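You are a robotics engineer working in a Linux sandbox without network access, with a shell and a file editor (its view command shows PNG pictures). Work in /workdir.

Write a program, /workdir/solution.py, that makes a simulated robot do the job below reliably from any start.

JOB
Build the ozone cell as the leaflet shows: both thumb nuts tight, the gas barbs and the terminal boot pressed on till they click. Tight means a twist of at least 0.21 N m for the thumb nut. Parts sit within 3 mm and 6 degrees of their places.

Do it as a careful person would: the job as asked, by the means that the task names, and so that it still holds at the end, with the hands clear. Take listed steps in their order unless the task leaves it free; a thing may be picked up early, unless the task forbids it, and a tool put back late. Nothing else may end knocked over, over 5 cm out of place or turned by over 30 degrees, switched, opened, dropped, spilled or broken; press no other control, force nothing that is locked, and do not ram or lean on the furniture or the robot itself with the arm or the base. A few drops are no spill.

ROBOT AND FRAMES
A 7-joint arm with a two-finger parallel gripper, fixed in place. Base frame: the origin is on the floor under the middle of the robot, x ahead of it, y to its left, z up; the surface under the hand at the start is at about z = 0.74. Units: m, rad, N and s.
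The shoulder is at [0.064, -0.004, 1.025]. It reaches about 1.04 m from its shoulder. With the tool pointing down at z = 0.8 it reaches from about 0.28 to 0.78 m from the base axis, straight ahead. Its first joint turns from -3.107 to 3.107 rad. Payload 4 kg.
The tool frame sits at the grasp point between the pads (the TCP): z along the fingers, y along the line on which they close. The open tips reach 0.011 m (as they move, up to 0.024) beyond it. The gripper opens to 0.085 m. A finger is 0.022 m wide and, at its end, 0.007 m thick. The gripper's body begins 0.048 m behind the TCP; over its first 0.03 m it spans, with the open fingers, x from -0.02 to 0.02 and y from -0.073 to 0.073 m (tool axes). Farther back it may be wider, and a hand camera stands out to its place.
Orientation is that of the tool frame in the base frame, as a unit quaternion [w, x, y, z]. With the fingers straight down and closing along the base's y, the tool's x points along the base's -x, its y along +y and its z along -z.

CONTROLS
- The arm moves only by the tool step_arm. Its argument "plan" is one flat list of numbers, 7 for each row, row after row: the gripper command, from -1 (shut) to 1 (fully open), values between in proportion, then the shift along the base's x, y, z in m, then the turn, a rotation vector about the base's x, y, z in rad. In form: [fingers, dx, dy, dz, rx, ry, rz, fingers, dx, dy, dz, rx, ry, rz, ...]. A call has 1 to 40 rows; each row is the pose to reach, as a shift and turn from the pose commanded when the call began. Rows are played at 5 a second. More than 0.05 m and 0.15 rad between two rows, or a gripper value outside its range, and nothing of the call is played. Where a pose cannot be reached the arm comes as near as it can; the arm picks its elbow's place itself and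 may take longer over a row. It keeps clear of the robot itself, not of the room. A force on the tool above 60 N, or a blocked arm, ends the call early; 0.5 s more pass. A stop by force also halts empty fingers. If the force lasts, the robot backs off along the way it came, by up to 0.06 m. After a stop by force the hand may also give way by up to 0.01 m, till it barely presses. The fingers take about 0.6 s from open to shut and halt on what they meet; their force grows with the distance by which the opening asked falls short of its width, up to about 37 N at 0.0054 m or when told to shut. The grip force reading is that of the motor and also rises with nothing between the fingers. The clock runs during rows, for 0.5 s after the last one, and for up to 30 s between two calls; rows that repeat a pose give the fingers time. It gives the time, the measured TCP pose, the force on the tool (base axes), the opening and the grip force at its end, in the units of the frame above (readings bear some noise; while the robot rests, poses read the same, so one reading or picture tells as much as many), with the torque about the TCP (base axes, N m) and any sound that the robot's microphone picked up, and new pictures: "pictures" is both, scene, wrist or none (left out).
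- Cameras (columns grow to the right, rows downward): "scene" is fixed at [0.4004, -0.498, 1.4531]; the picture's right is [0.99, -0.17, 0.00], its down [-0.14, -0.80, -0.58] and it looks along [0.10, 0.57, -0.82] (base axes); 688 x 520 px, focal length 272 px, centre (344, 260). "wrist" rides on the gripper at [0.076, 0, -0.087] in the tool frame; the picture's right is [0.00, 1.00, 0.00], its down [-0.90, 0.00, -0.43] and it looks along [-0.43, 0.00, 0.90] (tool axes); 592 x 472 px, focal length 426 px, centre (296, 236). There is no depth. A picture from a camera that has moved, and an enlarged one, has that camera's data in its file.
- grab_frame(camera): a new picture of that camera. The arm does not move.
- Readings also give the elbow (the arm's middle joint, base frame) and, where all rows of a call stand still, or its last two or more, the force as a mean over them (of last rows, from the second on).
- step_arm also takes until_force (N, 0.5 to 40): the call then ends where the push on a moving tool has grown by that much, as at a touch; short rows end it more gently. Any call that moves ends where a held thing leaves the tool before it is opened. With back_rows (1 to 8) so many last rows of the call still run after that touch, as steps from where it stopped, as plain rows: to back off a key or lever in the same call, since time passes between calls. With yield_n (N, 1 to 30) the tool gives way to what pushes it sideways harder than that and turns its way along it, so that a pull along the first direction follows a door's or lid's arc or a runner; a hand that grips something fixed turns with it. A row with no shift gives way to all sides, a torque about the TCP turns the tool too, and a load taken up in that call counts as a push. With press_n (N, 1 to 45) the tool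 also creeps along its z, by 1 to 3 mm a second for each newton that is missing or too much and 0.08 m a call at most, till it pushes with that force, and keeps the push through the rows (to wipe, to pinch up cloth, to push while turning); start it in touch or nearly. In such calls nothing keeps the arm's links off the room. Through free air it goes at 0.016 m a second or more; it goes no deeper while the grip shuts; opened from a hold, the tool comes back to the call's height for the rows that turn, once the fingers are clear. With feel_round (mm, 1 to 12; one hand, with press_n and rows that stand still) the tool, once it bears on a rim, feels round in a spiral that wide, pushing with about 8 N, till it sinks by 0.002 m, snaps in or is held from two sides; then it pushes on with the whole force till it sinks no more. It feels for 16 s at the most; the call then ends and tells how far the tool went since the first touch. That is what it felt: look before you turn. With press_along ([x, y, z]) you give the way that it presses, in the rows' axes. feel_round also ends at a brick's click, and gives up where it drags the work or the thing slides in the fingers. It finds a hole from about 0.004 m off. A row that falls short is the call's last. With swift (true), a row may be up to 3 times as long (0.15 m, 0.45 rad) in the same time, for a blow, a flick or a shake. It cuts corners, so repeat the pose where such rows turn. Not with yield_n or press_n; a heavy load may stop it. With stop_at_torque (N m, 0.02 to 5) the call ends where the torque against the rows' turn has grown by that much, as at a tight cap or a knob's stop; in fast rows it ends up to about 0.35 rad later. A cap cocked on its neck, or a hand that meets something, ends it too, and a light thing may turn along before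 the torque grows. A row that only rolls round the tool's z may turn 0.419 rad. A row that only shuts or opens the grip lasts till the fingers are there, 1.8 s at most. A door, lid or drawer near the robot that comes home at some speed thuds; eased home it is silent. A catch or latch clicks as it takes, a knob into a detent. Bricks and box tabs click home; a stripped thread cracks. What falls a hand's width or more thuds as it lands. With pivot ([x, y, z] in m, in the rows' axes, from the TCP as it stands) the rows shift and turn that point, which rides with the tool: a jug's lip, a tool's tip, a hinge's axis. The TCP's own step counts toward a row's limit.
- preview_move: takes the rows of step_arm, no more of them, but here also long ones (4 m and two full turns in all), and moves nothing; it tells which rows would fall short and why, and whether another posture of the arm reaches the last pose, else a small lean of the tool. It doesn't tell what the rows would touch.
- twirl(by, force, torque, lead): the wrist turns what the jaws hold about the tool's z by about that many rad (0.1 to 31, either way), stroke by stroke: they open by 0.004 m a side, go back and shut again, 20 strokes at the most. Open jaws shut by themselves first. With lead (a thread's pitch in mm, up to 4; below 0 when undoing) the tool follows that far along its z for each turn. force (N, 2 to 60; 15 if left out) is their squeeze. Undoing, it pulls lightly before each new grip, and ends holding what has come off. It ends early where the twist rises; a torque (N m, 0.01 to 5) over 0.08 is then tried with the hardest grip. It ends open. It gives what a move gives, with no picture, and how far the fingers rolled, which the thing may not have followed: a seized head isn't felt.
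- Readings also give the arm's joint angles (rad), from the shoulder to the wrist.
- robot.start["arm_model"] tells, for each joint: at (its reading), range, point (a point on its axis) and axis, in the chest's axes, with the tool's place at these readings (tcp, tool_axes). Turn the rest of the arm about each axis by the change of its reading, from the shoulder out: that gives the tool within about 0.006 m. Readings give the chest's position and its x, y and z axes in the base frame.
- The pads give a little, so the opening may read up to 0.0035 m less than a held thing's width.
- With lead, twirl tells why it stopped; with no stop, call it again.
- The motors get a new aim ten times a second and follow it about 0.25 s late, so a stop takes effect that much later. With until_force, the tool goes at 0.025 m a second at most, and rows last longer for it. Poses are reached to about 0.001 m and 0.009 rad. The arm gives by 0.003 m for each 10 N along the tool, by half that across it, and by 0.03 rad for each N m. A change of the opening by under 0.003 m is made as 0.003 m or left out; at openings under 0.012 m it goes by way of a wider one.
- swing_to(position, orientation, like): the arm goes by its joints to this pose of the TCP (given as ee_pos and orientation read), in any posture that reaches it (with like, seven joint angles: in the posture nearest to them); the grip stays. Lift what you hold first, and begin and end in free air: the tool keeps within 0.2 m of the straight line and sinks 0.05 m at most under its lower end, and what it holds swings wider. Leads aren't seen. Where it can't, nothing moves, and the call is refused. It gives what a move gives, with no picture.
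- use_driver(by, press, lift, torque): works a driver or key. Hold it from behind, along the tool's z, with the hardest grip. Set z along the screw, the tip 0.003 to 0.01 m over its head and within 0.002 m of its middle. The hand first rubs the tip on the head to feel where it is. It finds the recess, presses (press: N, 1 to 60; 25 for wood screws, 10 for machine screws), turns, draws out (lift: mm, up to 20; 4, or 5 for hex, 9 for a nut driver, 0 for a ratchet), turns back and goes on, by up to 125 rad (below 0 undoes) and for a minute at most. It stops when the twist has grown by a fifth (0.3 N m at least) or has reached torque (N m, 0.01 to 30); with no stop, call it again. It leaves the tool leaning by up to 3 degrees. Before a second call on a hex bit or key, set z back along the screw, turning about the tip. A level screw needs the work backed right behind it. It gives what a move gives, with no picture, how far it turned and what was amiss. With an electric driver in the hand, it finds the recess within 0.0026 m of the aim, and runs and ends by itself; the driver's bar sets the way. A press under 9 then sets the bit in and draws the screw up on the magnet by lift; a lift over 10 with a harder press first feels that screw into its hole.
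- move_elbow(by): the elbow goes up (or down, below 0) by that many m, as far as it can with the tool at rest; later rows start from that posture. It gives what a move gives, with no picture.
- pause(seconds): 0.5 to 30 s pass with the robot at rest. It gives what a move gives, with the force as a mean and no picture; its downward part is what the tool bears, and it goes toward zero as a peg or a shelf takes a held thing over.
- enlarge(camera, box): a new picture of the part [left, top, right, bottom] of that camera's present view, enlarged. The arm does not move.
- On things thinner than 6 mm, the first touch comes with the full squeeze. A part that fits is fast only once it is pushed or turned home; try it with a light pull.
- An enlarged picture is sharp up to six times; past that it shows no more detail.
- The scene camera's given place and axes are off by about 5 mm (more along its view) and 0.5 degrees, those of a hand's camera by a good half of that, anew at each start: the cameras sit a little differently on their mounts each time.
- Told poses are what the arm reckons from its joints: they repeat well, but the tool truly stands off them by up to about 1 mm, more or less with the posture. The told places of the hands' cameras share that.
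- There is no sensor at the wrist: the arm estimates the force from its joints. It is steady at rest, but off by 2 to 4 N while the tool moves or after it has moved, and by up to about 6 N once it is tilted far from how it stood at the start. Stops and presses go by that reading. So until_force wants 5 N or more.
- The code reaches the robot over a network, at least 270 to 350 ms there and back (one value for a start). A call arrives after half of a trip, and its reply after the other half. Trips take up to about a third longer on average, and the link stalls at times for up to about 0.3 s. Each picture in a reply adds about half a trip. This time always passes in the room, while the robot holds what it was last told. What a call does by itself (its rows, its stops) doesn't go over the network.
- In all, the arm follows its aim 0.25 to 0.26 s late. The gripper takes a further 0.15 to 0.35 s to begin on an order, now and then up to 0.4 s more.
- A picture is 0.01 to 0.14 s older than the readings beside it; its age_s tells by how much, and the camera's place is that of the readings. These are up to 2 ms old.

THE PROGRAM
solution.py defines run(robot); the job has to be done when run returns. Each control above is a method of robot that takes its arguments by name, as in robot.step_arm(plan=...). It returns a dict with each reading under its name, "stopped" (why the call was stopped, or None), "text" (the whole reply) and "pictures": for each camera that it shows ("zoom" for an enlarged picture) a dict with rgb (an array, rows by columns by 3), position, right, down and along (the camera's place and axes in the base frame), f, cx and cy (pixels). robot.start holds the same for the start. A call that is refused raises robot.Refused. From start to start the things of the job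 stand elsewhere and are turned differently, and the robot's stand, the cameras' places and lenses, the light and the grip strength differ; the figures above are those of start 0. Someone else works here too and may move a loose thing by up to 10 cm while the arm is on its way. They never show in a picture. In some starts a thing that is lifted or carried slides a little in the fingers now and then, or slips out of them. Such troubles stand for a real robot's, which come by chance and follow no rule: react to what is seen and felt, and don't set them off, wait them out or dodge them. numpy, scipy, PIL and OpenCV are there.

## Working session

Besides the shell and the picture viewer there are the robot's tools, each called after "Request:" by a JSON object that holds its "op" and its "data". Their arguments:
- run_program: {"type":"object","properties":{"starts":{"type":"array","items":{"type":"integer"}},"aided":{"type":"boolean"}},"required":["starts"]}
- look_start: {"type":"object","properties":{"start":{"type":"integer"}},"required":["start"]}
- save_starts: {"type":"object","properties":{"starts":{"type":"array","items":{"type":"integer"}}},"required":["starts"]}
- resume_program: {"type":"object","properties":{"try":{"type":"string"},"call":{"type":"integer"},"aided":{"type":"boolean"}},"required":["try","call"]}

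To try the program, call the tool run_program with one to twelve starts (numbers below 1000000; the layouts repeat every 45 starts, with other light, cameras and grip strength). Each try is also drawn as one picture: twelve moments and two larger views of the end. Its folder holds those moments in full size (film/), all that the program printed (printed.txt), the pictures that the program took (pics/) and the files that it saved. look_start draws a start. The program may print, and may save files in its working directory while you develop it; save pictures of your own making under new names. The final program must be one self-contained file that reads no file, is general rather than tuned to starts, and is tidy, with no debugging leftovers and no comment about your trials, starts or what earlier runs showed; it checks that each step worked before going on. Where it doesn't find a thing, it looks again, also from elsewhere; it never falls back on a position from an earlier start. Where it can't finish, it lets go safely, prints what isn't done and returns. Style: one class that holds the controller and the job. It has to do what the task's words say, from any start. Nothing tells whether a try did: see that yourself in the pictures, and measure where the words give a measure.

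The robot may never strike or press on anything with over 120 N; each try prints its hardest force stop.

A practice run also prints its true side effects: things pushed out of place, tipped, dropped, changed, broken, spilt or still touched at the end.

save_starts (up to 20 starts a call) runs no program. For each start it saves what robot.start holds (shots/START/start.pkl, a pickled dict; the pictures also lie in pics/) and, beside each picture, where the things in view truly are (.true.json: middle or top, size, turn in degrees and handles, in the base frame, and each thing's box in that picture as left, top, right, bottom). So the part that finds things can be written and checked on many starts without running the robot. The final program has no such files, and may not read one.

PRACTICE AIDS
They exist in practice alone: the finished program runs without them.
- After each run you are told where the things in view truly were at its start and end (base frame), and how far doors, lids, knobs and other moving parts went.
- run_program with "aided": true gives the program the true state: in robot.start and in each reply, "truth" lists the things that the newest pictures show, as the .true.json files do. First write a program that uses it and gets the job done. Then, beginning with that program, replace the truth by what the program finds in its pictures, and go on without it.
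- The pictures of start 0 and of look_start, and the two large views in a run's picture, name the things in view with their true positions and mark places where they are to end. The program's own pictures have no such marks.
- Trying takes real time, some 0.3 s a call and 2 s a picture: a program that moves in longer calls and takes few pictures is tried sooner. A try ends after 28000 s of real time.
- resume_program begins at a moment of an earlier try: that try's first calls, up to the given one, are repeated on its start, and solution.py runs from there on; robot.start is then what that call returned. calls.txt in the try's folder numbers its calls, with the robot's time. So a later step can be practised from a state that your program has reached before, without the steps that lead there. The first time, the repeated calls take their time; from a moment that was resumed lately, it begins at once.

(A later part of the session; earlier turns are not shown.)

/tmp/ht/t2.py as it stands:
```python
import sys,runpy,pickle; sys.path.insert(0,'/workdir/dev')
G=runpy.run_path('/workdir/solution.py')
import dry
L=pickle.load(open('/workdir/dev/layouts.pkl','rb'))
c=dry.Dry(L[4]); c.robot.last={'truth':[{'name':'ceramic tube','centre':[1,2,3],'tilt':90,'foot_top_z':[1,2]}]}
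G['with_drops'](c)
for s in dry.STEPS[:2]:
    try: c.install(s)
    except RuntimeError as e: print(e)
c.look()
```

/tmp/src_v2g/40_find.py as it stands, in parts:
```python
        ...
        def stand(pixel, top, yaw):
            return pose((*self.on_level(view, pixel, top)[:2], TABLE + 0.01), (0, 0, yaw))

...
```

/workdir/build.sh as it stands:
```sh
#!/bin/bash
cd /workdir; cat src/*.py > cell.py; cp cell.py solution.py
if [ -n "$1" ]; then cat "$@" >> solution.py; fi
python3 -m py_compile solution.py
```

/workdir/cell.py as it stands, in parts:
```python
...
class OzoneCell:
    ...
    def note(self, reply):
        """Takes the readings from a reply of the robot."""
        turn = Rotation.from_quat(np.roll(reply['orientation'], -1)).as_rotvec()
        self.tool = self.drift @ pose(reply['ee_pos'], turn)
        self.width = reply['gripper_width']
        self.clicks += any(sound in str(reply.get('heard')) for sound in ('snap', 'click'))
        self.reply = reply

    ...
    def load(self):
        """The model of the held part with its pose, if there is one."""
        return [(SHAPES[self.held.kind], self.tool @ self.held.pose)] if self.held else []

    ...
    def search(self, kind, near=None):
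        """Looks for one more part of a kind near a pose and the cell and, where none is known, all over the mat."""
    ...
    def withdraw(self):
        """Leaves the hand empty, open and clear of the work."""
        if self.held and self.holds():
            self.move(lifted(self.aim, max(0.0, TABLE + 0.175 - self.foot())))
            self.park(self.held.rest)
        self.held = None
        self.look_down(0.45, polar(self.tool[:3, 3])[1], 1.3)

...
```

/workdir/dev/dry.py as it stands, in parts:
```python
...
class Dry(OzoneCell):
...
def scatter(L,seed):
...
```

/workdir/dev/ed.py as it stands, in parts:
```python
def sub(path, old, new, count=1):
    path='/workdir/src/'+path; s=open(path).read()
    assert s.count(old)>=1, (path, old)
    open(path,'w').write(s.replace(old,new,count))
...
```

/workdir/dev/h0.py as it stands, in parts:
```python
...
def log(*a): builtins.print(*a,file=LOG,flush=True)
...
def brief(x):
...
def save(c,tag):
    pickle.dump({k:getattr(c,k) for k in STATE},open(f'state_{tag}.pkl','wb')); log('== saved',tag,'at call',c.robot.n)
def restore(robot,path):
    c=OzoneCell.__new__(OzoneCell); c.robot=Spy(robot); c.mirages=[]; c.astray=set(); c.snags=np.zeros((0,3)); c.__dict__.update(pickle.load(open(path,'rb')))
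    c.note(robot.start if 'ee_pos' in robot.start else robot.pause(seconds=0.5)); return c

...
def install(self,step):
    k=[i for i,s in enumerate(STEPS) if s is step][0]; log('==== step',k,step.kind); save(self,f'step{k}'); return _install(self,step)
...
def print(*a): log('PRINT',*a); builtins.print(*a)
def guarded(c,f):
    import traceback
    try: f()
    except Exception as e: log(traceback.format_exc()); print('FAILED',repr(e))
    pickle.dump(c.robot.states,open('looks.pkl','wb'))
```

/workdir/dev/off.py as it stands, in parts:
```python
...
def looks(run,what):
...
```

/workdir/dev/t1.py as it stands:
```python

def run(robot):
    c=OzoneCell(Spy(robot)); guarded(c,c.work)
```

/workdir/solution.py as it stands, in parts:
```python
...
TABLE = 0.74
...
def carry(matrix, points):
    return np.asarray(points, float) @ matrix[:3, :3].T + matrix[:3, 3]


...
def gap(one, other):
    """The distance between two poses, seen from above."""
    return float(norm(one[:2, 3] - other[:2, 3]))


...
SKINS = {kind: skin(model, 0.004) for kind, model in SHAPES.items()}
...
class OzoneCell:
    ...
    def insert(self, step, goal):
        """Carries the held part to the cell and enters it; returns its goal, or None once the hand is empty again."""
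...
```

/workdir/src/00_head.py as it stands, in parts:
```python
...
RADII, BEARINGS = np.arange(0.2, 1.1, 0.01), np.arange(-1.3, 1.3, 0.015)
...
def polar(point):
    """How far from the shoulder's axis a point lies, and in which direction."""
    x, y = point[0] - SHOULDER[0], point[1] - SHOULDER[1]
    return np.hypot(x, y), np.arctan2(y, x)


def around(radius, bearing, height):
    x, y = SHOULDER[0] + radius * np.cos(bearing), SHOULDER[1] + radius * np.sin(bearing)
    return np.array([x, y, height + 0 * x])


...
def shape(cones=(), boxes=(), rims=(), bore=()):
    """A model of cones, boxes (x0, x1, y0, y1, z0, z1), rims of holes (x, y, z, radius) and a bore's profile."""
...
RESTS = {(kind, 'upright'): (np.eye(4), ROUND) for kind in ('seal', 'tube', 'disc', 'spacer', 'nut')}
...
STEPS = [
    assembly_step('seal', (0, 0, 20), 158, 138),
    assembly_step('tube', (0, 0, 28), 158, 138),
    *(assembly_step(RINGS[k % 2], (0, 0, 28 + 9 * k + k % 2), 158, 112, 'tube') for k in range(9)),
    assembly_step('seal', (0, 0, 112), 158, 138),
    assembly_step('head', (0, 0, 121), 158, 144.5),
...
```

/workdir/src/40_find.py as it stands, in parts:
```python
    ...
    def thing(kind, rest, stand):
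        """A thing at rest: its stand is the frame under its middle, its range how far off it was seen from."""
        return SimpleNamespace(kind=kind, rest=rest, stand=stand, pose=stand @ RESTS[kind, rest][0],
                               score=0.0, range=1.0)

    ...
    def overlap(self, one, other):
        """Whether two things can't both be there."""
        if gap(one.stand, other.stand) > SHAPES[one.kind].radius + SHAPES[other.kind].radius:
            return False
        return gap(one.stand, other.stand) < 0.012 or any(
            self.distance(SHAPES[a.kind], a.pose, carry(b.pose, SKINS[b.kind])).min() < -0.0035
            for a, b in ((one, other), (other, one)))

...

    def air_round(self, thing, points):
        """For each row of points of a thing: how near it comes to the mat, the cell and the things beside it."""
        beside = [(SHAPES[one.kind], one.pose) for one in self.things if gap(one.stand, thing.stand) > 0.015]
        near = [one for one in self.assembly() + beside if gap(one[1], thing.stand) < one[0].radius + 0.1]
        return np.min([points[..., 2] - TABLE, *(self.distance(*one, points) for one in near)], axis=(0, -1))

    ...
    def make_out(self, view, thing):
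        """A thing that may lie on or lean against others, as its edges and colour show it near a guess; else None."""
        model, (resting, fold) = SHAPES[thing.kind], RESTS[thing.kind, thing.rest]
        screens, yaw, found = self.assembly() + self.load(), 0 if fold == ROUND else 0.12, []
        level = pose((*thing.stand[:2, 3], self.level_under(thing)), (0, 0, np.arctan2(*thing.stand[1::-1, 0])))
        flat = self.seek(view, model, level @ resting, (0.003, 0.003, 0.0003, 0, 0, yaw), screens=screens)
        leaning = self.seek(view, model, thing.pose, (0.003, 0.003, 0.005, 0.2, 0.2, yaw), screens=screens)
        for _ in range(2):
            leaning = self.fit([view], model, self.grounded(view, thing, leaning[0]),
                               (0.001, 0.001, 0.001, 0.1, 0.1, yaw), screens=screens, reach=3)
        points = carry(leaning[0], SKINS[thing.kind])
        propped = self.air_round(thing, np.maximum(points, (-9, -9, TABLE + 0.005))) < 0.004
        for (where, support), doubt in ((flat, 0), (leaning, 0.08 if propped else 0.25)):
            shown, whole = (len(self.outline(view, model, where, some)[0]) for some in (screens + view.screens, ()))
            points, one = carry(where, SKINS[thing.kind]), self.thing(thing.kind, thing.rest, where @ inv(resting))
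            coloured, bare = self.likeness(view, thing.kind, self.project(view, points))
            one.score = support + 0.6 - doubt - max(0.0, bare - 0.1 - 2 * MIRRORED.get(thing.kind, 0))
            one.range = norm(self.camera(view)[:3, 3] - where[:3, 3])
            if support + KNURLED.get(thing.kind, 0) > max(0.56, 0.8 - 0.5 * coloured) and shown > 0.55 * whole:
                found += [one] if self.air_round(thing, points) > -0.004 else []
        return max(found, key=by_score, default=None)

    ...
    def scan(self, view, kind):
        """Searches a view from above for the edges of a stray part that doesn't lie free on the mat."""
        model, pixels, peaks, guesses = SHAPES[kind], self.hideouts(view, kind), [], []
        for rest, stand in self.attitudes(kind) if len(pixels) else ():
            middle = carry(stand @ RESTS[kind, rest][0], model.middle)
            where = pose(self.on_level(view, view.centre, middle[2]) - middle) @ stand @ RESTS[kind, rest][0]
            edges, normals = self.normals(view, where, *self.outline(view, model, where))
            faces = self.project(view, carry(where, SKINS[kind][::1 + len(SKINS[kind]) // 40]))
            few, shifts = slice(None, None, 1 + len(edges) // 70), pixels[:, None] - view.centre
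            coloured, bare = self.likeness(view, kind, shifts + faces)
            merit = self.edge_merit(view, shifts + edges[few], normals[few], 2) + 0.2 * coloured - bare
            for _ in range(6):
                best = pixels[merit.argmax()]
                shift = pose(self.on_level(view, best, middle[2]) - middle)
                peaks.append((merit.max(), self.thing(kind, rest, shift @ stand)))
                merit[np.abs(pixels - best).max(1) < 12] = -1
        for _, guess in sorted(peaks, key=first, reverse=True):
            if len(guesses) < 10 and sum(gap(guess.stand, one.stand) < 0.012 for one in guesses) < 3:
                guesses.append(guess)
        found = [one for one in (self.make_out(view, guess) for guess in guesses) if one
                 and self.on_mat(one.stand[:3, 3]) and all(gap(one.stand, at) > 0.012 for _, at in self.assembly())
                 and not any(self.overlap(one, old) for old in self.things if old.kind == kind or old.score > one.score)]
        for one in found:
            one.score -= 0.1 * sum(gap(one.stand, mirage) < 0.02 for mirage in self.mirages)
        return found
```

```bash
cd /workdir; python3 - <<'E'
import sys; sys.path.insert(0,'dev')
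from ed import *
sub('40_find.py',"""        points = carry(leaning[0], SKINS[thing.kind])
        propped = self.air_round(thing, np.maximum(points, (-9, -9, TABLE + 0.005))) < 0.004
""","""        propped = self.air_round(thing, carry(leaning[0], SKINS[thing.kind]), floor=0) < 0.004
""")
sub('40_find.py',"""    def air_round(self, thing, points):
        \"\"\"For each row of points of a thing: how near it comes to the mat, the cell and the things beside it.\"\"\"""","""    def air_round(self, thing, points, floor=TABLE):
        \"\"\"For each row of points of a thing: how near it comes to a floor, the cell and the things beside it.\"\"\"""")
sub('40_find.py',"np.min([points[..., 2] - TABLE, *(","np.min([points[..., 2] - floor, *(")
sub('40_find.py',"""                 and not any(self.overlap(one, old) for old in self.things if old.kind == kind or old.score > one.score)]
        for one in found:
            one.score -= 0.1 * sum(gap(one.stand, mirage) < 0.02 for mirage in self.mirages)
        return found""","""                 and all(old.kind != kind and old.score < one.score for old in self.things if self.overlap(one, old))]
        for one in found:
            one.score -= 0.1 * sum(gap(one.stand, mirage) < 0.02 for mirage in self.mirages)
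        return found""")
E
./build.sh; awk 'length>120' solution.py; (python3 dev/t_scan.py 0/2 > /tmp/c0.txt 2>&1 & python3 dev/t_scan.py 1/2 > /tmp/c1.txt 2>&1; wait); cat /tmp/c0.txt /tmp/c1.txt | sort -n
```

```text
1 tube (42, 0) u1.56+(4,0,t0) u1.53+(4,0,t0) obs:u1.87+(3,-0,t0) 2.1s
6 spacer (25, 0) u1.35+(3,-2,t0) - 2.8s
17 disc (16, 155) u1.31+(1,-1,t24) u1.37+(1,-0,t26) - - u1.35+(1,0,t26) u1.21X 2.2s
18 seal (17, 90) - - - - - - 0.3s
19 seal (120, 31) - - u1.16X l1.16X - - 2.1s
24 tube (27, 113) l1.37+(2,0,t66) l1.35+(1,-0,t66) 2.5s
27 disc (15, 23) u1.24+(3,-10,t0) obs:u1.90X obs:u1.88X obs:u1.91X 1.0s
30 head (16, 16) obs:u1.57+(4,-6,t0) - obs:u1.43+(2,-6,t0) u1.19+(9,16,t20) obs:u1.58+(4,-6,t0) - 2.5s
31 nut (7, 0) u1.42+(1,0,t0) u1.31+(0,1,t9) u1.22+(4,0,t0) 2.6s
34 tube (42, 0) l1.16X obs:u1.70+(1,-0,t0) u1.53+(1,-0,t0) 1.8s
35 disc (17, 26) u1.19+(0,0,t29) u1.22+(0,-1,t27) obs:u1.81X 2.0s
36 disc (5, 0) u1.21X obs:u1.63+(1,-0,t0) obs:u1.68+(1,-0,t0) obs:u1.67+(1,-0,t0) obs:u1.50+(0,-0,t0) obs:u1.56+(0,-0,t0) 0.8s
37 nut None l1.22X obs:u1.59X obs:u1.49X obs:u1.46X obs:u1.46X obs:u1.50X 0.8s
43 barb None obs:i1.87X - obs:i1.26X - obs:i2.02X obs:i1.35X 0.9s
47 seal (25, 180) u1.56+(1,-1,t0) u1.49+(2,-1,t0) 2.2s
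50 fan (7, 0) - u1.19X - - obs:l1.62+(1,0,t90) obs:l1.79+(1,-0,t90) 1.6s
51 seal (25, 0) u1.55+(1,-1,t0) obs:u1.85X 1.5s
57 disc (26, 0) u1.40+(1,-1,t0) obs:u1.91X 1.9s
72 fan (19, 25) l1.40+(1,-1,t91) - l1.30X l1.42+(0,-1,t91) l1.41+(1,-0,t90) 3.0s
74 tube (36, 84) l1.49+(1,-4,t90) - 2.8s
75 disc (18, 29) u1.19+(0,1,t32) obs:u1.79X 1.6s
79 barb None - - - - - - 3.5s
83 disc (28, 90) - obs:u1.92X 1.4s
90 seal (25, 0) u1.51+(1,-1,t0) u1.50+(1,-1,t0) 2.6s
96 nut (144, 0) u1.40+(8,-0,t0) u1.45+(8,-0,t0) u1.31+(8,-0,t0) u1.30+(8,-0,t0) u1.39+(8,0,t0) - 2.1s
97 tube (33, 90) l1.41+(1,-1,t90) l1.45+(2,-1,t90) l1.38+(1,-1,t90) l1.50+(2,-1,t90) l1.45+(2,-1,t90) l1.37+(1,-1,t90) 2.7s
100 spacer (25, 0) u1.29+(2,-1,t0) u1.27+(2,-1,t0) u1.27+(3,-1,t0) u1.31+(2,-1,t0) u1.24+(2,-1,t0) - 2.7s
102 spacer (25, 0) u1.33+(2,-1,t0) u1.32+(2,-1,t0) u1.29+(2,-1,t0) u1.29+(2,1,t10) - - 2.6s
106 spacer (38, 48) u1.27+(2,-2,t49) u1.27+(2,-2,t49) u1.26+(2,-2,t49) u1.28+(2,-2,t49) u1.29+(2,-2,t48) - 2.8s
108 disc (17, 26) u1.35+(1,-1,t27) u1.38+(1,-1,t26) obs:u1.90X 2.2s
115 spacer (16, 45) u1.43+(2,0,t47) u1.41+(2,-0,t46) u1.38+(2,-0,t47) u1.39+(2,0,t47) u1.38+(2,-0,t46) - 2.7s
118 spacer (25, 0) u1.34+(1,-1,t0) u1.33+(1,-1,t0) - l1.18X u1.27+(2,-1,t0) u1.27+(2,-1,t0) 2.6s
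120 head (22, 90) obs:l1.76+(1,0,t90) - obs:l1.66+(1,-0,t90) obs:l1.46+(16,-0,t90) obs:l1.53+(1,0,t90) obs:l1.59+(2,-0,t90) 1.2s
122 tube (66, 0) u1.55+(2,0,t0) u1.55+(1,0,t0) 2.6s
123 nut None - i0.60X - l1.33X - l0.90X 2.2s
```

```bash
cd /workdir; cat dev/dry.py | head -80; ls /tmp/ht; cat /tmp/ht/t.py
```

```text
"dry.py seeds... : kinematic dry run. seed<100: stored layout; else a re-scattered one"
import sys,time,copy; sys.path.insert(0,'/workdir/dev')
from off import *
class Refused(Exception): pass
class Fake:
    Refused=Refused
    def __init__(s): s.q=np.array([0.8,0.28,0,1.45,0,1.4,2.27]); s.T=OzoneCell.tool_at(s.q); s.notes=[]; s.n=0
    def reply(s,**k): return dict(orientation=np.roll(Rotation.from_matrix(s.T[:3,:3]).as_quat(),1),ee_pos=s.T[:3,3].copy(),gripper_width=s.c.held.width if s.c.held else s.c.grip or s.c.want,grip_force=9,ft_force=[0,0,99],**{'joint angles':s.q.copy()},**{'stopped':None,**k})
    def check(s,T,what):
        c=s.c
        if not c.travelling: return
        p=c.passage(T,s.pts)
        if min(p[:2])<0.004 or p[2]<-0.002: s.notes.append(f'{what}{np.round(p*1000)}')
    def step_arm(s,plan,**k):
        T0=s.T; s.pts=s.c.obstacles(); s.n+=1
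        for r in np.reshape(plan,(-1,7)):
            s.T=pose(T0[:3,3]+r[1:4],r[4:])@pose(-T0[:3,3])@T0; q=s.c.joints_for(s.T,s.q)
            if np.abs(OzoneCell.tool_at(q)-s.T).max()>0.002 or np.any(np.abs(q)>JOINT_LIMITS+.03) or np.abs(q-s.q).max()>1.2: s.notes.append(f'row{np.round(s.q,1)}->{np.round(q,1)}')
            s.q=q; s.check(s.T,'move')
        return s.reply()
    def swing_to(s,position,orientation,like):
        s.pts=s.c.obstacles(); s.n+=1
        for q in np.linspace(s.q,like,30): s.check(OzoneCell.tool_at(q),'swing')
        s.q=np.array(like); s.T=pose(position,Rotation.from_quat(np.roll(orientation,-1)).as_rotvec()); return s.reply()
    def twirl(s,**k): return s.reply(stopped='torque')
class Dry(OzoneCell):
    def __init__(c,L):
        c.__dict__.update(copy.deepcopy(L)); c.robot=Fake(); c.robot.c=c; c.drift=c.mount=np.eye(4); c.held=None; c.grip=OPEN; c.clicks=0; c.want=0; c.travelling=False
        c.note(c.robot.reply()); c.aim=c.tool; c.log=[]
    def look(c): return SimpleNamespace(screens=[])
    def confirm(c,t): return t
    def see_held(c,v): return True
    def see_base(c,v,s): return True
    def see_guide(c,v,s): pass
    def observe(c,v,w=None): return []
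    def search(c,kind,near=None): raise RuntimeError('cannot get '+kind+str([t.stand[:2,3] for t in c.known(kind)]))
    def rise(c,step,goal,tool):
        c.fit=lambda views,model,where,*a,**k: (where,1-where[2,3]/10); OzoneCell.rise(c,step,goal,tool); c.first=getattr(c,"first",0)+1
        return step.bite-0.02-step.height if step.kind=="seal" and c.first%2 else 0
    def secure(c,*a): c.first=0; return OzoneCell.secure(c,*a)
    def tamp(c,step,tool,rise,short,force): c.log.append(f"T{np.degrees(np.arccos(-tool[2,2].clip(-1,1))):.0f}"+(f"+{short*1000:.0f}" if short else "")); OzoneCell.tamp(c,step,tool,rise,short,force); return None if short else 0
    def holds(c): return True
    def travel(c,*a,**k):
        c.travelling=True; OzoneCell.travel(c,*a,**k); c.travelling=False
    def plan(c,thing,step,may_shift=True):
        r=OzoneCell.plan(c,thing,step,may_shift)
        if may_shift: c.last=r
        return r
    def take(c,thing,tool,width):
        plan=c.last; c.want=width; c.log.append(f"{plan.rest[0].upper() if plan.rest else ''}{np.degrees(np.arccos(-plan.tool[2,2].clip(-1,1))):.0f}"+(f'e{plan.effort:.0f}' if plan.effort>8 else '')); return OzoneCell.take(c,thing,tool,width)
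def scatter(L,seed):
    rng=np.random.default_rng(seed); c=Dry(L[list(L)[seed%len(L)]]); old=[t for t in c.things if t.score>1.2]; c.things=[]
    c.cell=pose(c.cell[:3,3])@spin(rng.uniform(0,7))
    for t in sorted(old,key=lambda t:-SHAPES[t.kind].radius):
        rest='lying' if seed>=1000 and t.kind in('tube','fan') else 'upright' if seed>=1000 and t.kind=='boot' else t.rest
        if seed>=2000 and t.kind=='nut': rest='inverted' if rng.random()<0.7 else 'lying'
        if seed>=2000 and t.kind in ('seal','disc','spacer') and rng.random()<0.3: rest='lying'
        for _ in range(2000):
            p=t.stand[:3,3]+np.r_[rng.normal(size=2)*0.09,0]; n=c.thing(t.kind,rest,pose(p,(0,0,rng.uniform(0,7)))); P=carry(n.pose,SHAPES[t.kind].corners)
            if 0.3<polar(p)[0]<0.86 and p[0]>0.3 and c.clutter[cells(np.vstack([P,P+(.03,0,0)]))].max()==0 and c.distance(SHAPES[t.kind],n.pose,c.obstacles()).min()>(0.008 if t.kind=='barb' else 0.012): break
        n.score=1.8; c.things.append(n)
    return {k:getattr(c,k) for k in L[list(L)[0]]}
if __name__=='__main__':
  L=pickle.load(open('/workdir/dev/layouts.pkl','rb'))
  for seed in map(int,sys.argv[1:]):
    c=Dry(L[seed] if seed<100 else scatter(L,seed)); t=time.time(); out=[]
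    for k,s in enumerate(STEPS):
        c.log=[]; c.robot.notes=[]
        try: c.install(s)
        except RuntimeError as e:
            c.log.append(f'FAIL({e})'); c.held=None; c.forget(*c.known(s.kind)[:1]); c.built.append(SimpleNamespace(kind=s.kind,place=s.place,meant=s.place))
        out.append(s.kind[:2]+'/'.join(c.log[:5]+c.log[5:][-1:])+(f' !{len(c.robot.notes)}{c.robot.notes[0]}' if c.robot.notes else ''))
    print(seed,f'{time.time()-t:.0f}s',c.robot.n,' '.join(out),flush=True)
log.txt
looks.pkl
t.py
t2.py
import sys,pickle,runpy,numpy as np
G=runpy.run_path('/workdir/solution.py')
start=pickle.load(open('/workdir/shots/0/start.pkl','rb'))
class R:
    class Refused(Exception): pass
    start=start; n=0
    def swing_to(s,position,orientation,like):
        s.n+=1
        if s.n>4: raise RuntimeError('enough')
        return dict(start,ee_pos=position,orientation=orientation,stopped=None,**{'joint angles':like})
    def step_arm(s,**k): return dict(start,stopped=None)
    def grab_frame(s,**k): return start
G['run'](R())
```

```bash
cd /workdir; (python3 dev/dry.py 1 2 4 5 100 101 1000 2000 > /tmp/c0.txt 2>&1 & python3 dev/dry.py 8 12 15 17 102 103 1001 2001 > /tmp/c1.txt 2>&1; wait); cat /tmp/c0.txt /tmp/c1.txt; ./build.sh dev/h0.py dev/t1.py; cd /tmp/ht && python3 t.py; python3 t2.py
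```

```text
1 30s 386 se0/T49 tu10 di0 sp3 di0 sp0 di0 sp0 di0 sp0 di10 se3/T0 he3 nu0 nu0 bo10/T0 baL0/10/T0 ba10/T0 fa10
2 26s 371 se3/T49 tu10 di0 sp0 di0 sp0 di0 sp0 di0 sp0 di0 se0/T0 he0 nu0 nu0 bo10/T0 ba10/T0 ba10/T0 fa10
4 24s 374 se0/T49 tu49 di0 sp0 di0 sp0 di0 sp0 di0 sp0 di0 se0/T0 he0 nu10 nu0 bo30/T0 ba10/T0 ba10/T0 fa10
5 30s 367 se0/T49 tu3 di0 sp0 di0 sp0 di20 sp10 di0 sp0 di57 se0/T0 he0 nu0 nu0 bo10/T0 ba10/T0 ba3/T0 fa10
100 64s 384 se20/T49 tu10 di0 sp20 di0 sp0 di10 sp10 di0 sp0 di0 se0/T0 he0 nu30 nu3 bo10/T0 baU0/L20/10/T0 baFAIL(the barb could not be taken) fa10
101 30s 376 se0/T49 tu10 di20 sp0 di0 sp0 di0 sp0 di0 sp0 di0 se0/T0 he20 nu0 nu0 bo0/T0 ba10/T0 ba10/T0 fa10
1000 39s 380 se0/T49 tuU0/10 di0 sp0 di0 sp0 di10 sp3 di20 sp0 di0 se3/T0 he0 nu0 nu10 bo0/T0 baL20e8/10/T0 baFAIL(cannot get barb[]) faU10/10
2000 69s 485 se0/T49 tuU0/0 di0 spU30/0 di0 sp0 di10 sp3 diL20e10/0 sp0 diU30/0 !2row[ 0.3  1.   0.   0.6 -0.3  2.  -0.7]->[ 0.3  1.   0.   0.5 -0.3  2.1 -0.7] se0/T0 he0 nuL30/L30/U30/U30/0 nu0 bo0/T0 ba10/T0 baFAIL(cannot get barb[]) faU10/10
8 34s 392 se20/T49 tu0 di0 sp0 di0 sp49 di10 sp0 di0 sp0 di0 se0/T0 he10 nu0 nu10 bo10/T0 baL10/30/T0 ba10/T0 fa20
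12 30s 387 se0/T40 tu10 di0 sp0 di0 sp0 di0 sp0 di0 sp0 di0 se0/T0 he0 nu0 nu0 boL10/30/T0 ba10/T0 ba10/T0 fa10
15 30s 371 se0/T49 tu0 di0 sp0 di0 sp0 di0 sp0 di20 sp0 di0 se0/T0 he20 nu10 nu0 bo10/T0 ba10/T0 ba10/T0 fa10
17 36s 388 se0/T49 tu0 di0 sp0 di0 sp0 di0 sp0 di10 sp10 di0 se0/T0 he0 nu0 nu10 bo10/T0 baL0/L0/10/T0 ba10/T0 fa10
102 35s 375 se0/T49 tu0 di10 sp0 di20 sp0 di0 sp0 di0 sp0 di0 se0/T0 he0 nu10 nu10 bo10/T0 baL0/10/T0 ba10/T0 fa10
103 34s 391 se0/T49 tu10 di0 sp20 di0 sp0 di0 sp0 di20 sp10 di20 se0/T0 he0 nu0 nu0 bo10/T0 ba0/T0 baL0/10/T0 fa10
1001 49s 414 se0/T40 tuU0/10 !1row[ 0.4  0.7  0.   0.5  0.   2.1 -0. ]->[ 0.4  0.7  0.   0.5 -0.   2.1 -0. ] di0 sp0 di0 sp0 di10 sp0 di0 sp0 di0 se3/T0 he0 nu0 nu0 bo0/T0 baL40e9/10/T0 ba10/T0 faU10/10
2001 63s 539 seU30/0/T49 tuU0/10 di0 sp0 diL0e8/0 sp0 di0 sp0 diL0e8/U30/U30/0 sp0 di0 se0/T0 he0 nuL30/U30/U30/0 nu0 bo0/T0 baL30e8/3/T0 ba10/T0 faU10/10
The cell is not finished, as enough. Not done: seal, tube, disc, spacer, disc, spacer, disc, spacer, disc, spacer, disc, seal, head, nut, nut, boot, barb, barb, fan.
The hand could not withdraw, as enough.Traceback (most recent call last):
  File "/tmp/ht/t2.py", line 6, in <module>
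    G['with_drops'](c)
    ~^^^^^^^^^^^^^^
KeyError: 'with_drops'
```

```bash
cd /workdir; cat > /tmp/d100.py <<'E'
import sys; sys.path.insert(0,'/workdir/dev')
from dry import *
L=pickle.load(open('/workdir/dev/layouts.pkl','rb'))
for seed in (100,1000):
    c=Dry(scatter(L,seed))
    print(seed,list(L)[seed%len(L)],'cell',c.cell[:2,3],[(t.kind,t.stand[:2,3].round(3),round(polar(t.stand[:3,3])[0],3),round(np.degrees(np.arctan2(*t.stand[1::-1,0])))) for t in c.things if t.kind in('barb','block')])
    print([(t.kind,round(t.score,2)) for t in L[list(L)[seed%len(L)]]['things'] if t.kind=='barb'])
c=Dry(scatter(L,100))
im=np.full((900,700,3),255,np.uint8)
def px(P): return np.c_[(P[:,0]-0.25)*1000,(0.45-P[:,1])*1000].astype(int)
for t in c.things:
    for p in px(carry(t.pose,SKINS[t.kind])): cv2.circle(im,tuple(map(int,p)),1,(255,0,0) if t.kind=='barb' else (0,0,0),-1)
for p in px(carry(c.cell,SKINS['base'])): cv2.circle(im,tuple(map(int,p)),1,(0,0,255),-1)
G=np.moveaxis(around(*np.meshgrid(RADII,BEARINGS,indexing='ij'),TABLE),0,-1)
for p in px(G[c.clutter>0]): cv2.circle(im,tuple(map(int,p)),1,(0,160,0),-1)
Image.fromarray(im).save('/tmp/a.png')
E
python3 /tmp/d100.py
```

```text
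100 8 cell [ 0.61 -0.06] [('block', array([ 0.69, -0.21]), np.float64(0.662), 17), ('barb', array([ 0.74, -0.39]), np.float64(0.783), -158), ('barb', array([ 0.73, -0.12]), np.float64(0.682), 30)]
[('barb', np.float64(1.23)), ('barb', np.float64(1.24))]
1000 1 cell [ 0.53 -0.09] [('block', array([ 0.6 , -0.44]), np.float64(0.701), 113), ('barb', array([ 0.7 , -0.47]), np.float64(0.793), 94)]
[('barb', np.float64(1.4)), ('barb', np.float64(1.16))]Traceback (most recent call last):
  File "/tmp/d100.py", line 15, in <module>
    for p in px(G[c.clutter>0]): cv2.circle(im,tuple(map(int,p)),1,(0,160,0),-1)
                ~^^^^^^^^^^^^^
IndexError: boolean index did not match indexed array along axis 0; size of axis is 91 but size of corresponding boolean axis is 90
```

View /tmp/a.png

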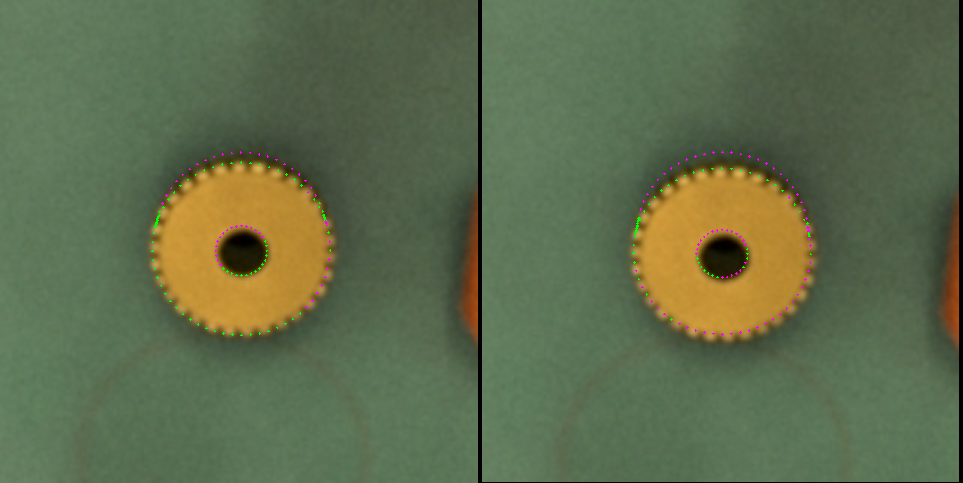

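```bash
cd /workdir; python3 - <<'E'
import pickle,numpy as np
L=pickle.load(open('/workdir/dev/layouts.pkl','rb'))
for k,v in L.items():
    for n in ('clutter','inland'):
        if n in v and v[n].shape[0]<91: v[n]=np.pad(v[n],((91-v[n].shape[0],0),(0,0)))
    for t in v['things']:
        if t.kind=='barb': t.score=max(t.score,1.25)
    print(k,v['clutter'].shape,'inland' in v,end='; ')
pickle.dump(L,open('/workdir/dev/layouts.pkl','wb'))
E
python3 /tmp/d100.py
```

```text
1 (91, 174) True; 2 (91, 174) True; 4 (91, 174) True; 5 (91, 174) True; 8 (91, 174) True; 12 (91, 174) True; 15 (91, 174) True; 17 (91, 174) True; 100 8 cell [ 0.61 -0.06] [('block', array([ 0.69, -0.21]), np.float64(0.662), 17), ('barb', array([ 0.73, -0.28]), np.float64(0.722), 29), ('barb', array([ 0.71, -0.33]), np.float64(0.723), 91)]
[('barb', 1.25), ('barb', 1.25)]
1000 1 cell [ 0.53 -0.09] [('block', array([ 0.6 , -0.44]), np.float64(0.701), 113), ('barb', array([ 0.7 , -0.47]), np.float64(0.793), 94), ('barb', array([ 0.33, -0.42]), np.float64(0.503), 31)]
[('barb', np.float64(1.4)), ('barb', 1.25)]
```

View /tmp/a.png

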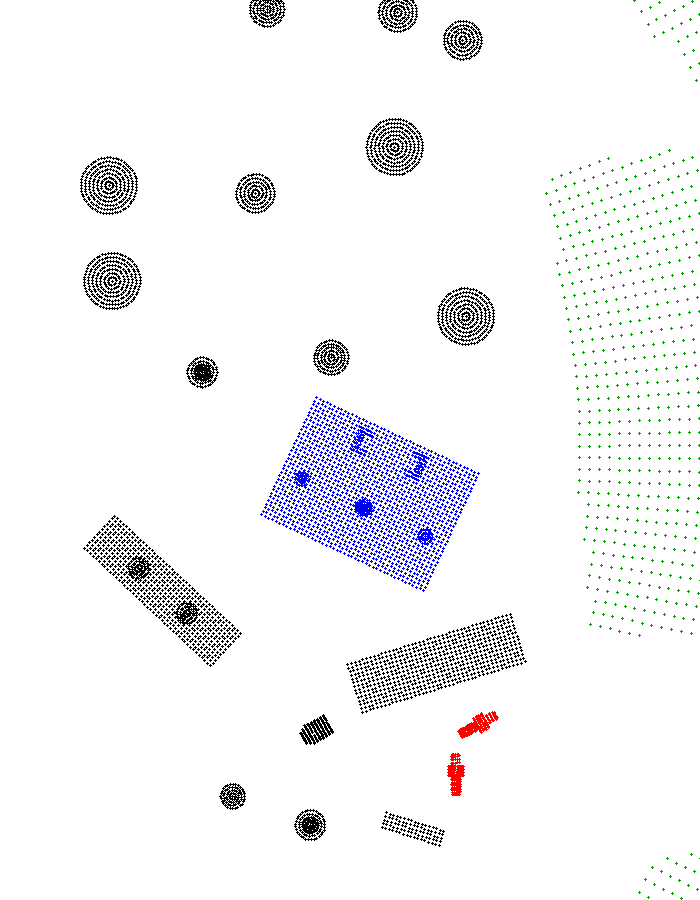

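```bash
cd /workdir; cat > dev/res.sh <<'X'
#!/bin/bash
# res.sh RUN CALL STEP [LAST] : harness that resumes at a look of a run, searches for the step's part and installs it
cat > /tmp/t4.py <<E
def run(robot):
    c=restore(robot,'/workdir/runs/$1/state_step$3.pkl')
    S=pickle.load(open('/workdir/runs/$1/looks.pkl','rb'))[$2]
    c.__dict__.update({k:pickle.loads(v) for k,v in S.items()})
    for n in ('clutter','inland'): setattr(c,n,np.pad(getattr(c,n),((91-len(getattr(c,n)),0),(0,0))))
    c.things=[t for t in c.things if (t.kind,t.rest) in RESTS]; c.mirages=[]; c.note(robot.start if 'ee_pos' in robot.start else robot.pause(seconds=0.5))
    log('THINGS',brief(c.things),'held',c.held)
    def job():
        c.search(STEPS[$3].kind,c.tool)
        for step in STEPS[$3:${4:-$3}+1]: c.install(step)
        c.withdraw()
    guarded(c,job)
E
/workdir/build.sh /workdir/dev/h0.py /tmp/t4.py
X
chmod +x dev/res.sh
for x in "50 72" "53 479" "60 288" "61 393" "48 438"; do set -- $x; echo "== $1"; grep -n -B4 -A2 "#$2 " runs/032_start$1/log.txt | cut -c1-200; grep "^ *$2[ :.]" runs/032_start$1/calls.txt | cut -c1-120; done; head -3 runs/032_start50/calls.txt | cut -c1-200
```

```text
== 50
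138-   #69 step_arm 1r  t 149.8 [ 370.  -144.6  826.6] F [1. 0. 1.] w 0.024 42.7   
139-   #70 step_arm 5r  t 151.7 [ 370.4 -144.9  926.9] F [ 0.  0. -2.] w 0.024 42.2   
140-take (tube/u[ 369. -144.]s1.92 T[ 371.1 -144.8  827. ] 0.024) -> True 0.0s
141-   #71 step_arm 9r  t 154.5 [574.1  37.7 997.4] F [1. 0. 0.] w 0.0317 0.1  {'heard': 'thud'} 
142:   #72 step_arm 2r  t 156.3 [574.   37.4 997.4] F [1. 0. 0.] w 0.0 34.9   
143-DROP tube f 0.91 at T[571.7  39.1 910.7] cell T[622.5  57.3 740.1]
144-   #73 step_arm 1r  t 157.8 [574.   37.4 997.5] F [1. 0. 0.] w 0.0319 0.0   
72 156.3 s step_arm
== 53
1750-   #476 step_arm 5r  t 968.1 [585.7  26.  884.9] F [ 1. -1. -1.] w 0.0381 44.5   
1751-take (spacer/u[594.  17.]s1.23 T[585.9  24.5 785. ] 0.038) -> True 0.0s
1752-   #477 step_arm 1r  t 969.2 [584.6  26.3 904. ] F [ 2.  1. -1.] w 0.0381 45.1   
1753-   #478 step_arm 2r  t 970.9 [582.2   4.  922.5] F [1. 0. 2.] w 0.0465 0.1   
1754:   #479 step_arm 2r  t 972.6 [582.2   4.  922.4] F [ 1. -0.  2.] w 0.0 33.8   
1755-DROP spacer f 0.31 at T[592.9  -7.6 898.8] cell T[615.3 -56.9 740. ]
1756-   #480 step_arm 1r  t 974.2 [582.2   4.  922.4] F [ 1. -0.  2.] w 0.0465 0.1   
479 972.6 s step_arm
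== 60
589-   #285 step_arm 5r  t 557.2 [549.1  27.2 864.7] F [ 2. -0. -1.] w 0.0381 39.0   
590-take (spacer/u[550.  28.]s1.80 T[549.6  28.1 764.4] 0.038) -> True 0.0s
591-   #286 step_arm 1r  t 558.2 [548.7  27.9 885.3] F [ 1.  0. -1.] w 0.0381 38.5   
592-   #287 step_arm 4r  t 559.9 [608.6 -43.1 944.1] F [ 1.  1. -0.] w 0.0467 0.1  {'heard': 'thud'} 
593:   #288 step_arm 2r  t 561.5 [608.4 -42.7 944.3] F [ 1.  1. -0.] w 0.0 32.0   
594-DROP spacer f 0.77 at T[608.6 -41.8 920. ] cell T[657.4 -69.3 739.7]
595-   #289 step_arm 1r  t 563.3 [608.4 -42.7 944.2] F [ 1.  1. -0.] w 0.0464 0.1   
288 561.5 s step_arm
== 61
888-   #390 step_arm 1r  t 774.7 [ 523.1 -137.2  765.1] F [-0.  1. -0.] w 0.0439 34.6   
889-   #391 step_arm 5r  t 776.6 [ 522.3 -136.7  865.6] F [-0.  0. -2.] w 0.0439 34.7   
890-take (head/u[ 523. -137.]s1.78 T[ 522.9 -137.3  764.7] 0.044) -> True 0.0s
891-   #392 step_arm 4r  t 778.5 [558.4 -45.6 901.4] F [-0.  0.  0.] w 0.0528 0.0  {'heard': 'thud'} 
892:   #393 step_arm 2r  t 780.4 [558.5 -45.4 901.6] F [-0.  0.  1.] w 0.0 25.2   
893-DROP head f 0.46 at T[558.3 -45.5 876.5] cell T[598.9  91.7 740. ]
894-   #394 step_arm 1r  t 782.2 [558.5 -45.4 901.6] F [-0.  0.  1.] w 0.0525 0.0   
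393 780.4 s step_arm
== 48
976-   #435 step_arm 5r  t 1001.6 [732.3 -31.1 870. ] F [-3.  0. -1.] w 0.0301 44.0   
977-take (nut/u[732. -32.]s1.68 T[731.8 -31.5 770.2] 0.029) -> True 0.0s
978-   #436 step_arm 1r  t 1002.8 [732.1 -31.2 889.4] F [-1.  1. -2.] w 0.0301 43.5   
979-   #437 step_arm 8r  t 1005.4 [640.4 199.8 958.2] F [-1.  0. -3.] w 0.0368 0.1   
980:   #438 step_arm 2r  t 1007.2 [640.3 200.  958.2] F [-1.  0. -3.] w 0.0 35.4   
981-DROP nut f 0.87 at T[640.8 198.5 928.4] cell T[660.8 176.5 740. ]
982-   #439 step_arm 1r  t 1008.8 [640.3 200.  958.2] F [-1. -0. -3.] w 0.0368 0.0   
438 1007.2 s step_arm
1 7.3 s swing_to
2 7.7 s grab_frame
3 9.7 s swing_to
```

```bash
cd /workdir; cat > dev/res.sh <<'X'
#!/bin/bash
# res.sh RUN CALL STEP [LAST] : harness that resumes after a drop, searches for the step's part and installs it
cat > /tmp/t4.py <<E
def run(robot):
    c=restore(robot,'/workdir/runs/$1/state_step$3.pkl')
    S=pickle.load(open('/workdir/runs/$1/looks.pkl','rb')); S=S[min(k for k in S if k>$2)]
    c.__dict__.update({k:pickle.loads(v) for k,v in S.items()})
    for n in ('clutter','inland'): setattr(c,n,np.pad(getattr(c,n),((91-len(getattr(c,n)),0),(0,0))))
    c.things=[t for t in c.things if (t.kind,t.rest) in RESTS]; c.mirages=[]; c.note(robot.start if 'ee_pos' in robot.start else robot.pause(seconds=0.5))
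    c.aim=c.tool; c.held=None; c.grip=c.width
    log('THINGS',brief(c.things))
    def job():
        c.search(STEPS[$3].kind,c.tool)
        for step in STEPS[$3:${4:-$3}+1]: c.install(step)
        c.withdraw()
    guarded(c,job)
E
/workdir/build.sh /workdir/dev/h0.py /tmp/t4.py
X
dev/res.sh 032_start50 72 1; tail -15 solution.py
```

```text
    except Exception as e: log(traceback.format_exc()); print('FAILED',repr(e))
    pickle.dump(c.robot.states,open('looks.pkl','wb'))
def run(robot):
    c=restore(robot,'/workdir/runs/032_start50/state_step1.pkl')
    S=pickle.load(open('/workdir/runs/032_start50/looks.pkl','rb')); S=S[min(k for k in S if k>72)]
    c.__dict__.update({k:pickle.loads(v) for k,v in S.items()})
    for n in ('clutter','inland'): setattr(c,n,np.pad(getattr(c,n),((91-len(getattr(c,n)),0),(0,0))))
    c.things=[t for t in c.things if (t.kind,t.rest) in RESTS]; c.mirages=[]; c.note(robot.start if 'ee_pos' in robot.start else robot.pause(seconds=0.5))
    c.aim=c.tool; c.held=None; c.grip=c.width
    log('THINGS',brief(c.things))
    def job():
        c.search(STEPS[1].kind,c.tool)
        for step in STEPS[1:1+1]: c.install(step)
        c.withdraw()
    guarded(c,job)
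```

Request:
{"op": "resume_program", "data": {"try": "032_start50", "call": 72, "aided": false}}

```text
start 50: the program ran to its end; ended at 543 s after 143 calls; force stops 0; side effects: none; picture: runs/034_start50/film.png
truly, at the start (base frame, m): cell base middle [0.617, 0.071, 0.819], turned 20.0 degrees; tube seal middle [0.367, 0.269, 0.744], turned -107.0 degrees; tube seal middle [0.373, 0.333, 0.744], turned -112.0 degrees; ceramic tube middle [0.368, -0.144, 0.782], turned -155.0 degrees; cooling disc middle [0.375, 0.466, 0.745], turned 51.0 degrees; cell spacer middle [0.449, 0.057, 0.744], turned 144.0 degrees; cooling disc middle [0.751, 0.413, 0.745], turned -121.0 degrees; cell spacer middle [0.509, 0.348, 0.744], turned -102.0 degrees; cooling disc middle [0.522, 0.253, 0.745], turned -112.0 degrees; cell spacer middle [0.491, 0.487, 0.744], turned 58.0 degrees; cooling disc middle [0.68, 0.619, 0.745], turned -88.0 degrees; cell spacer middle [0.462, 0.583, 0.744], turned -113.0 degrees; cooling disc middle [0.686, 0.233, 0.745], turned 100.0 degrees; cell head middle [0.603, -0.376, 0.75], turned -163.0 degrees; cell fan middle [0.423, -0.303, 0.77], turned -106.0 degrees; thumb nut middle [0.457, 0.146, 0.747], turned 157.0 degrees
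truly, at the end (base frame, m): cell base middle [0.617, 0.071, 0.819], turned 20.0 degrees; tube seal middle [0.622, 0.056, 0.765], turned 122.0 degrees; tube seal middle [0.373, 0.333, 0.744], turned -112.0 degrees; ceramic tube middle [0.621, 0.057, 0.811], turned -131.0 degrees; cooling disc middle [0.375, 0.466, 0.745], turned 51.0 degrees; cell spacer middle [0.449, 0.057, 0.744], turned 144.0 degrees; cooling disc middle [0.751, 0.413, 0.745], turned -121.0 degrees; cell spacer middle [0.509, 0.348, 0.744], turned -102.0 degrees; cooling disc middle [0.522, 0.253, 0.745], turned -112.0 degrees; cell spacer middle [0.491, 0.487, 0.744], turned 58.0 degrees; cooling disc middle [0.68, 0.619, 0.745], turned -88.0 degrees; cell spacer middle [0.462, 0.583, 0.744], turned -113.0 degrees; cooling disc middle [0.686, 0.233, 0.745], turned 100.0 degrees; cell head middle [0.603, -0.376, 0.75], turned -163.0 degrees; cell fan middle [0.423, -0.303, 0.77], turned -106.0 degrees; thumb nut middle [0.457, 0.146, 0.747], turned 157.0 degrees
```

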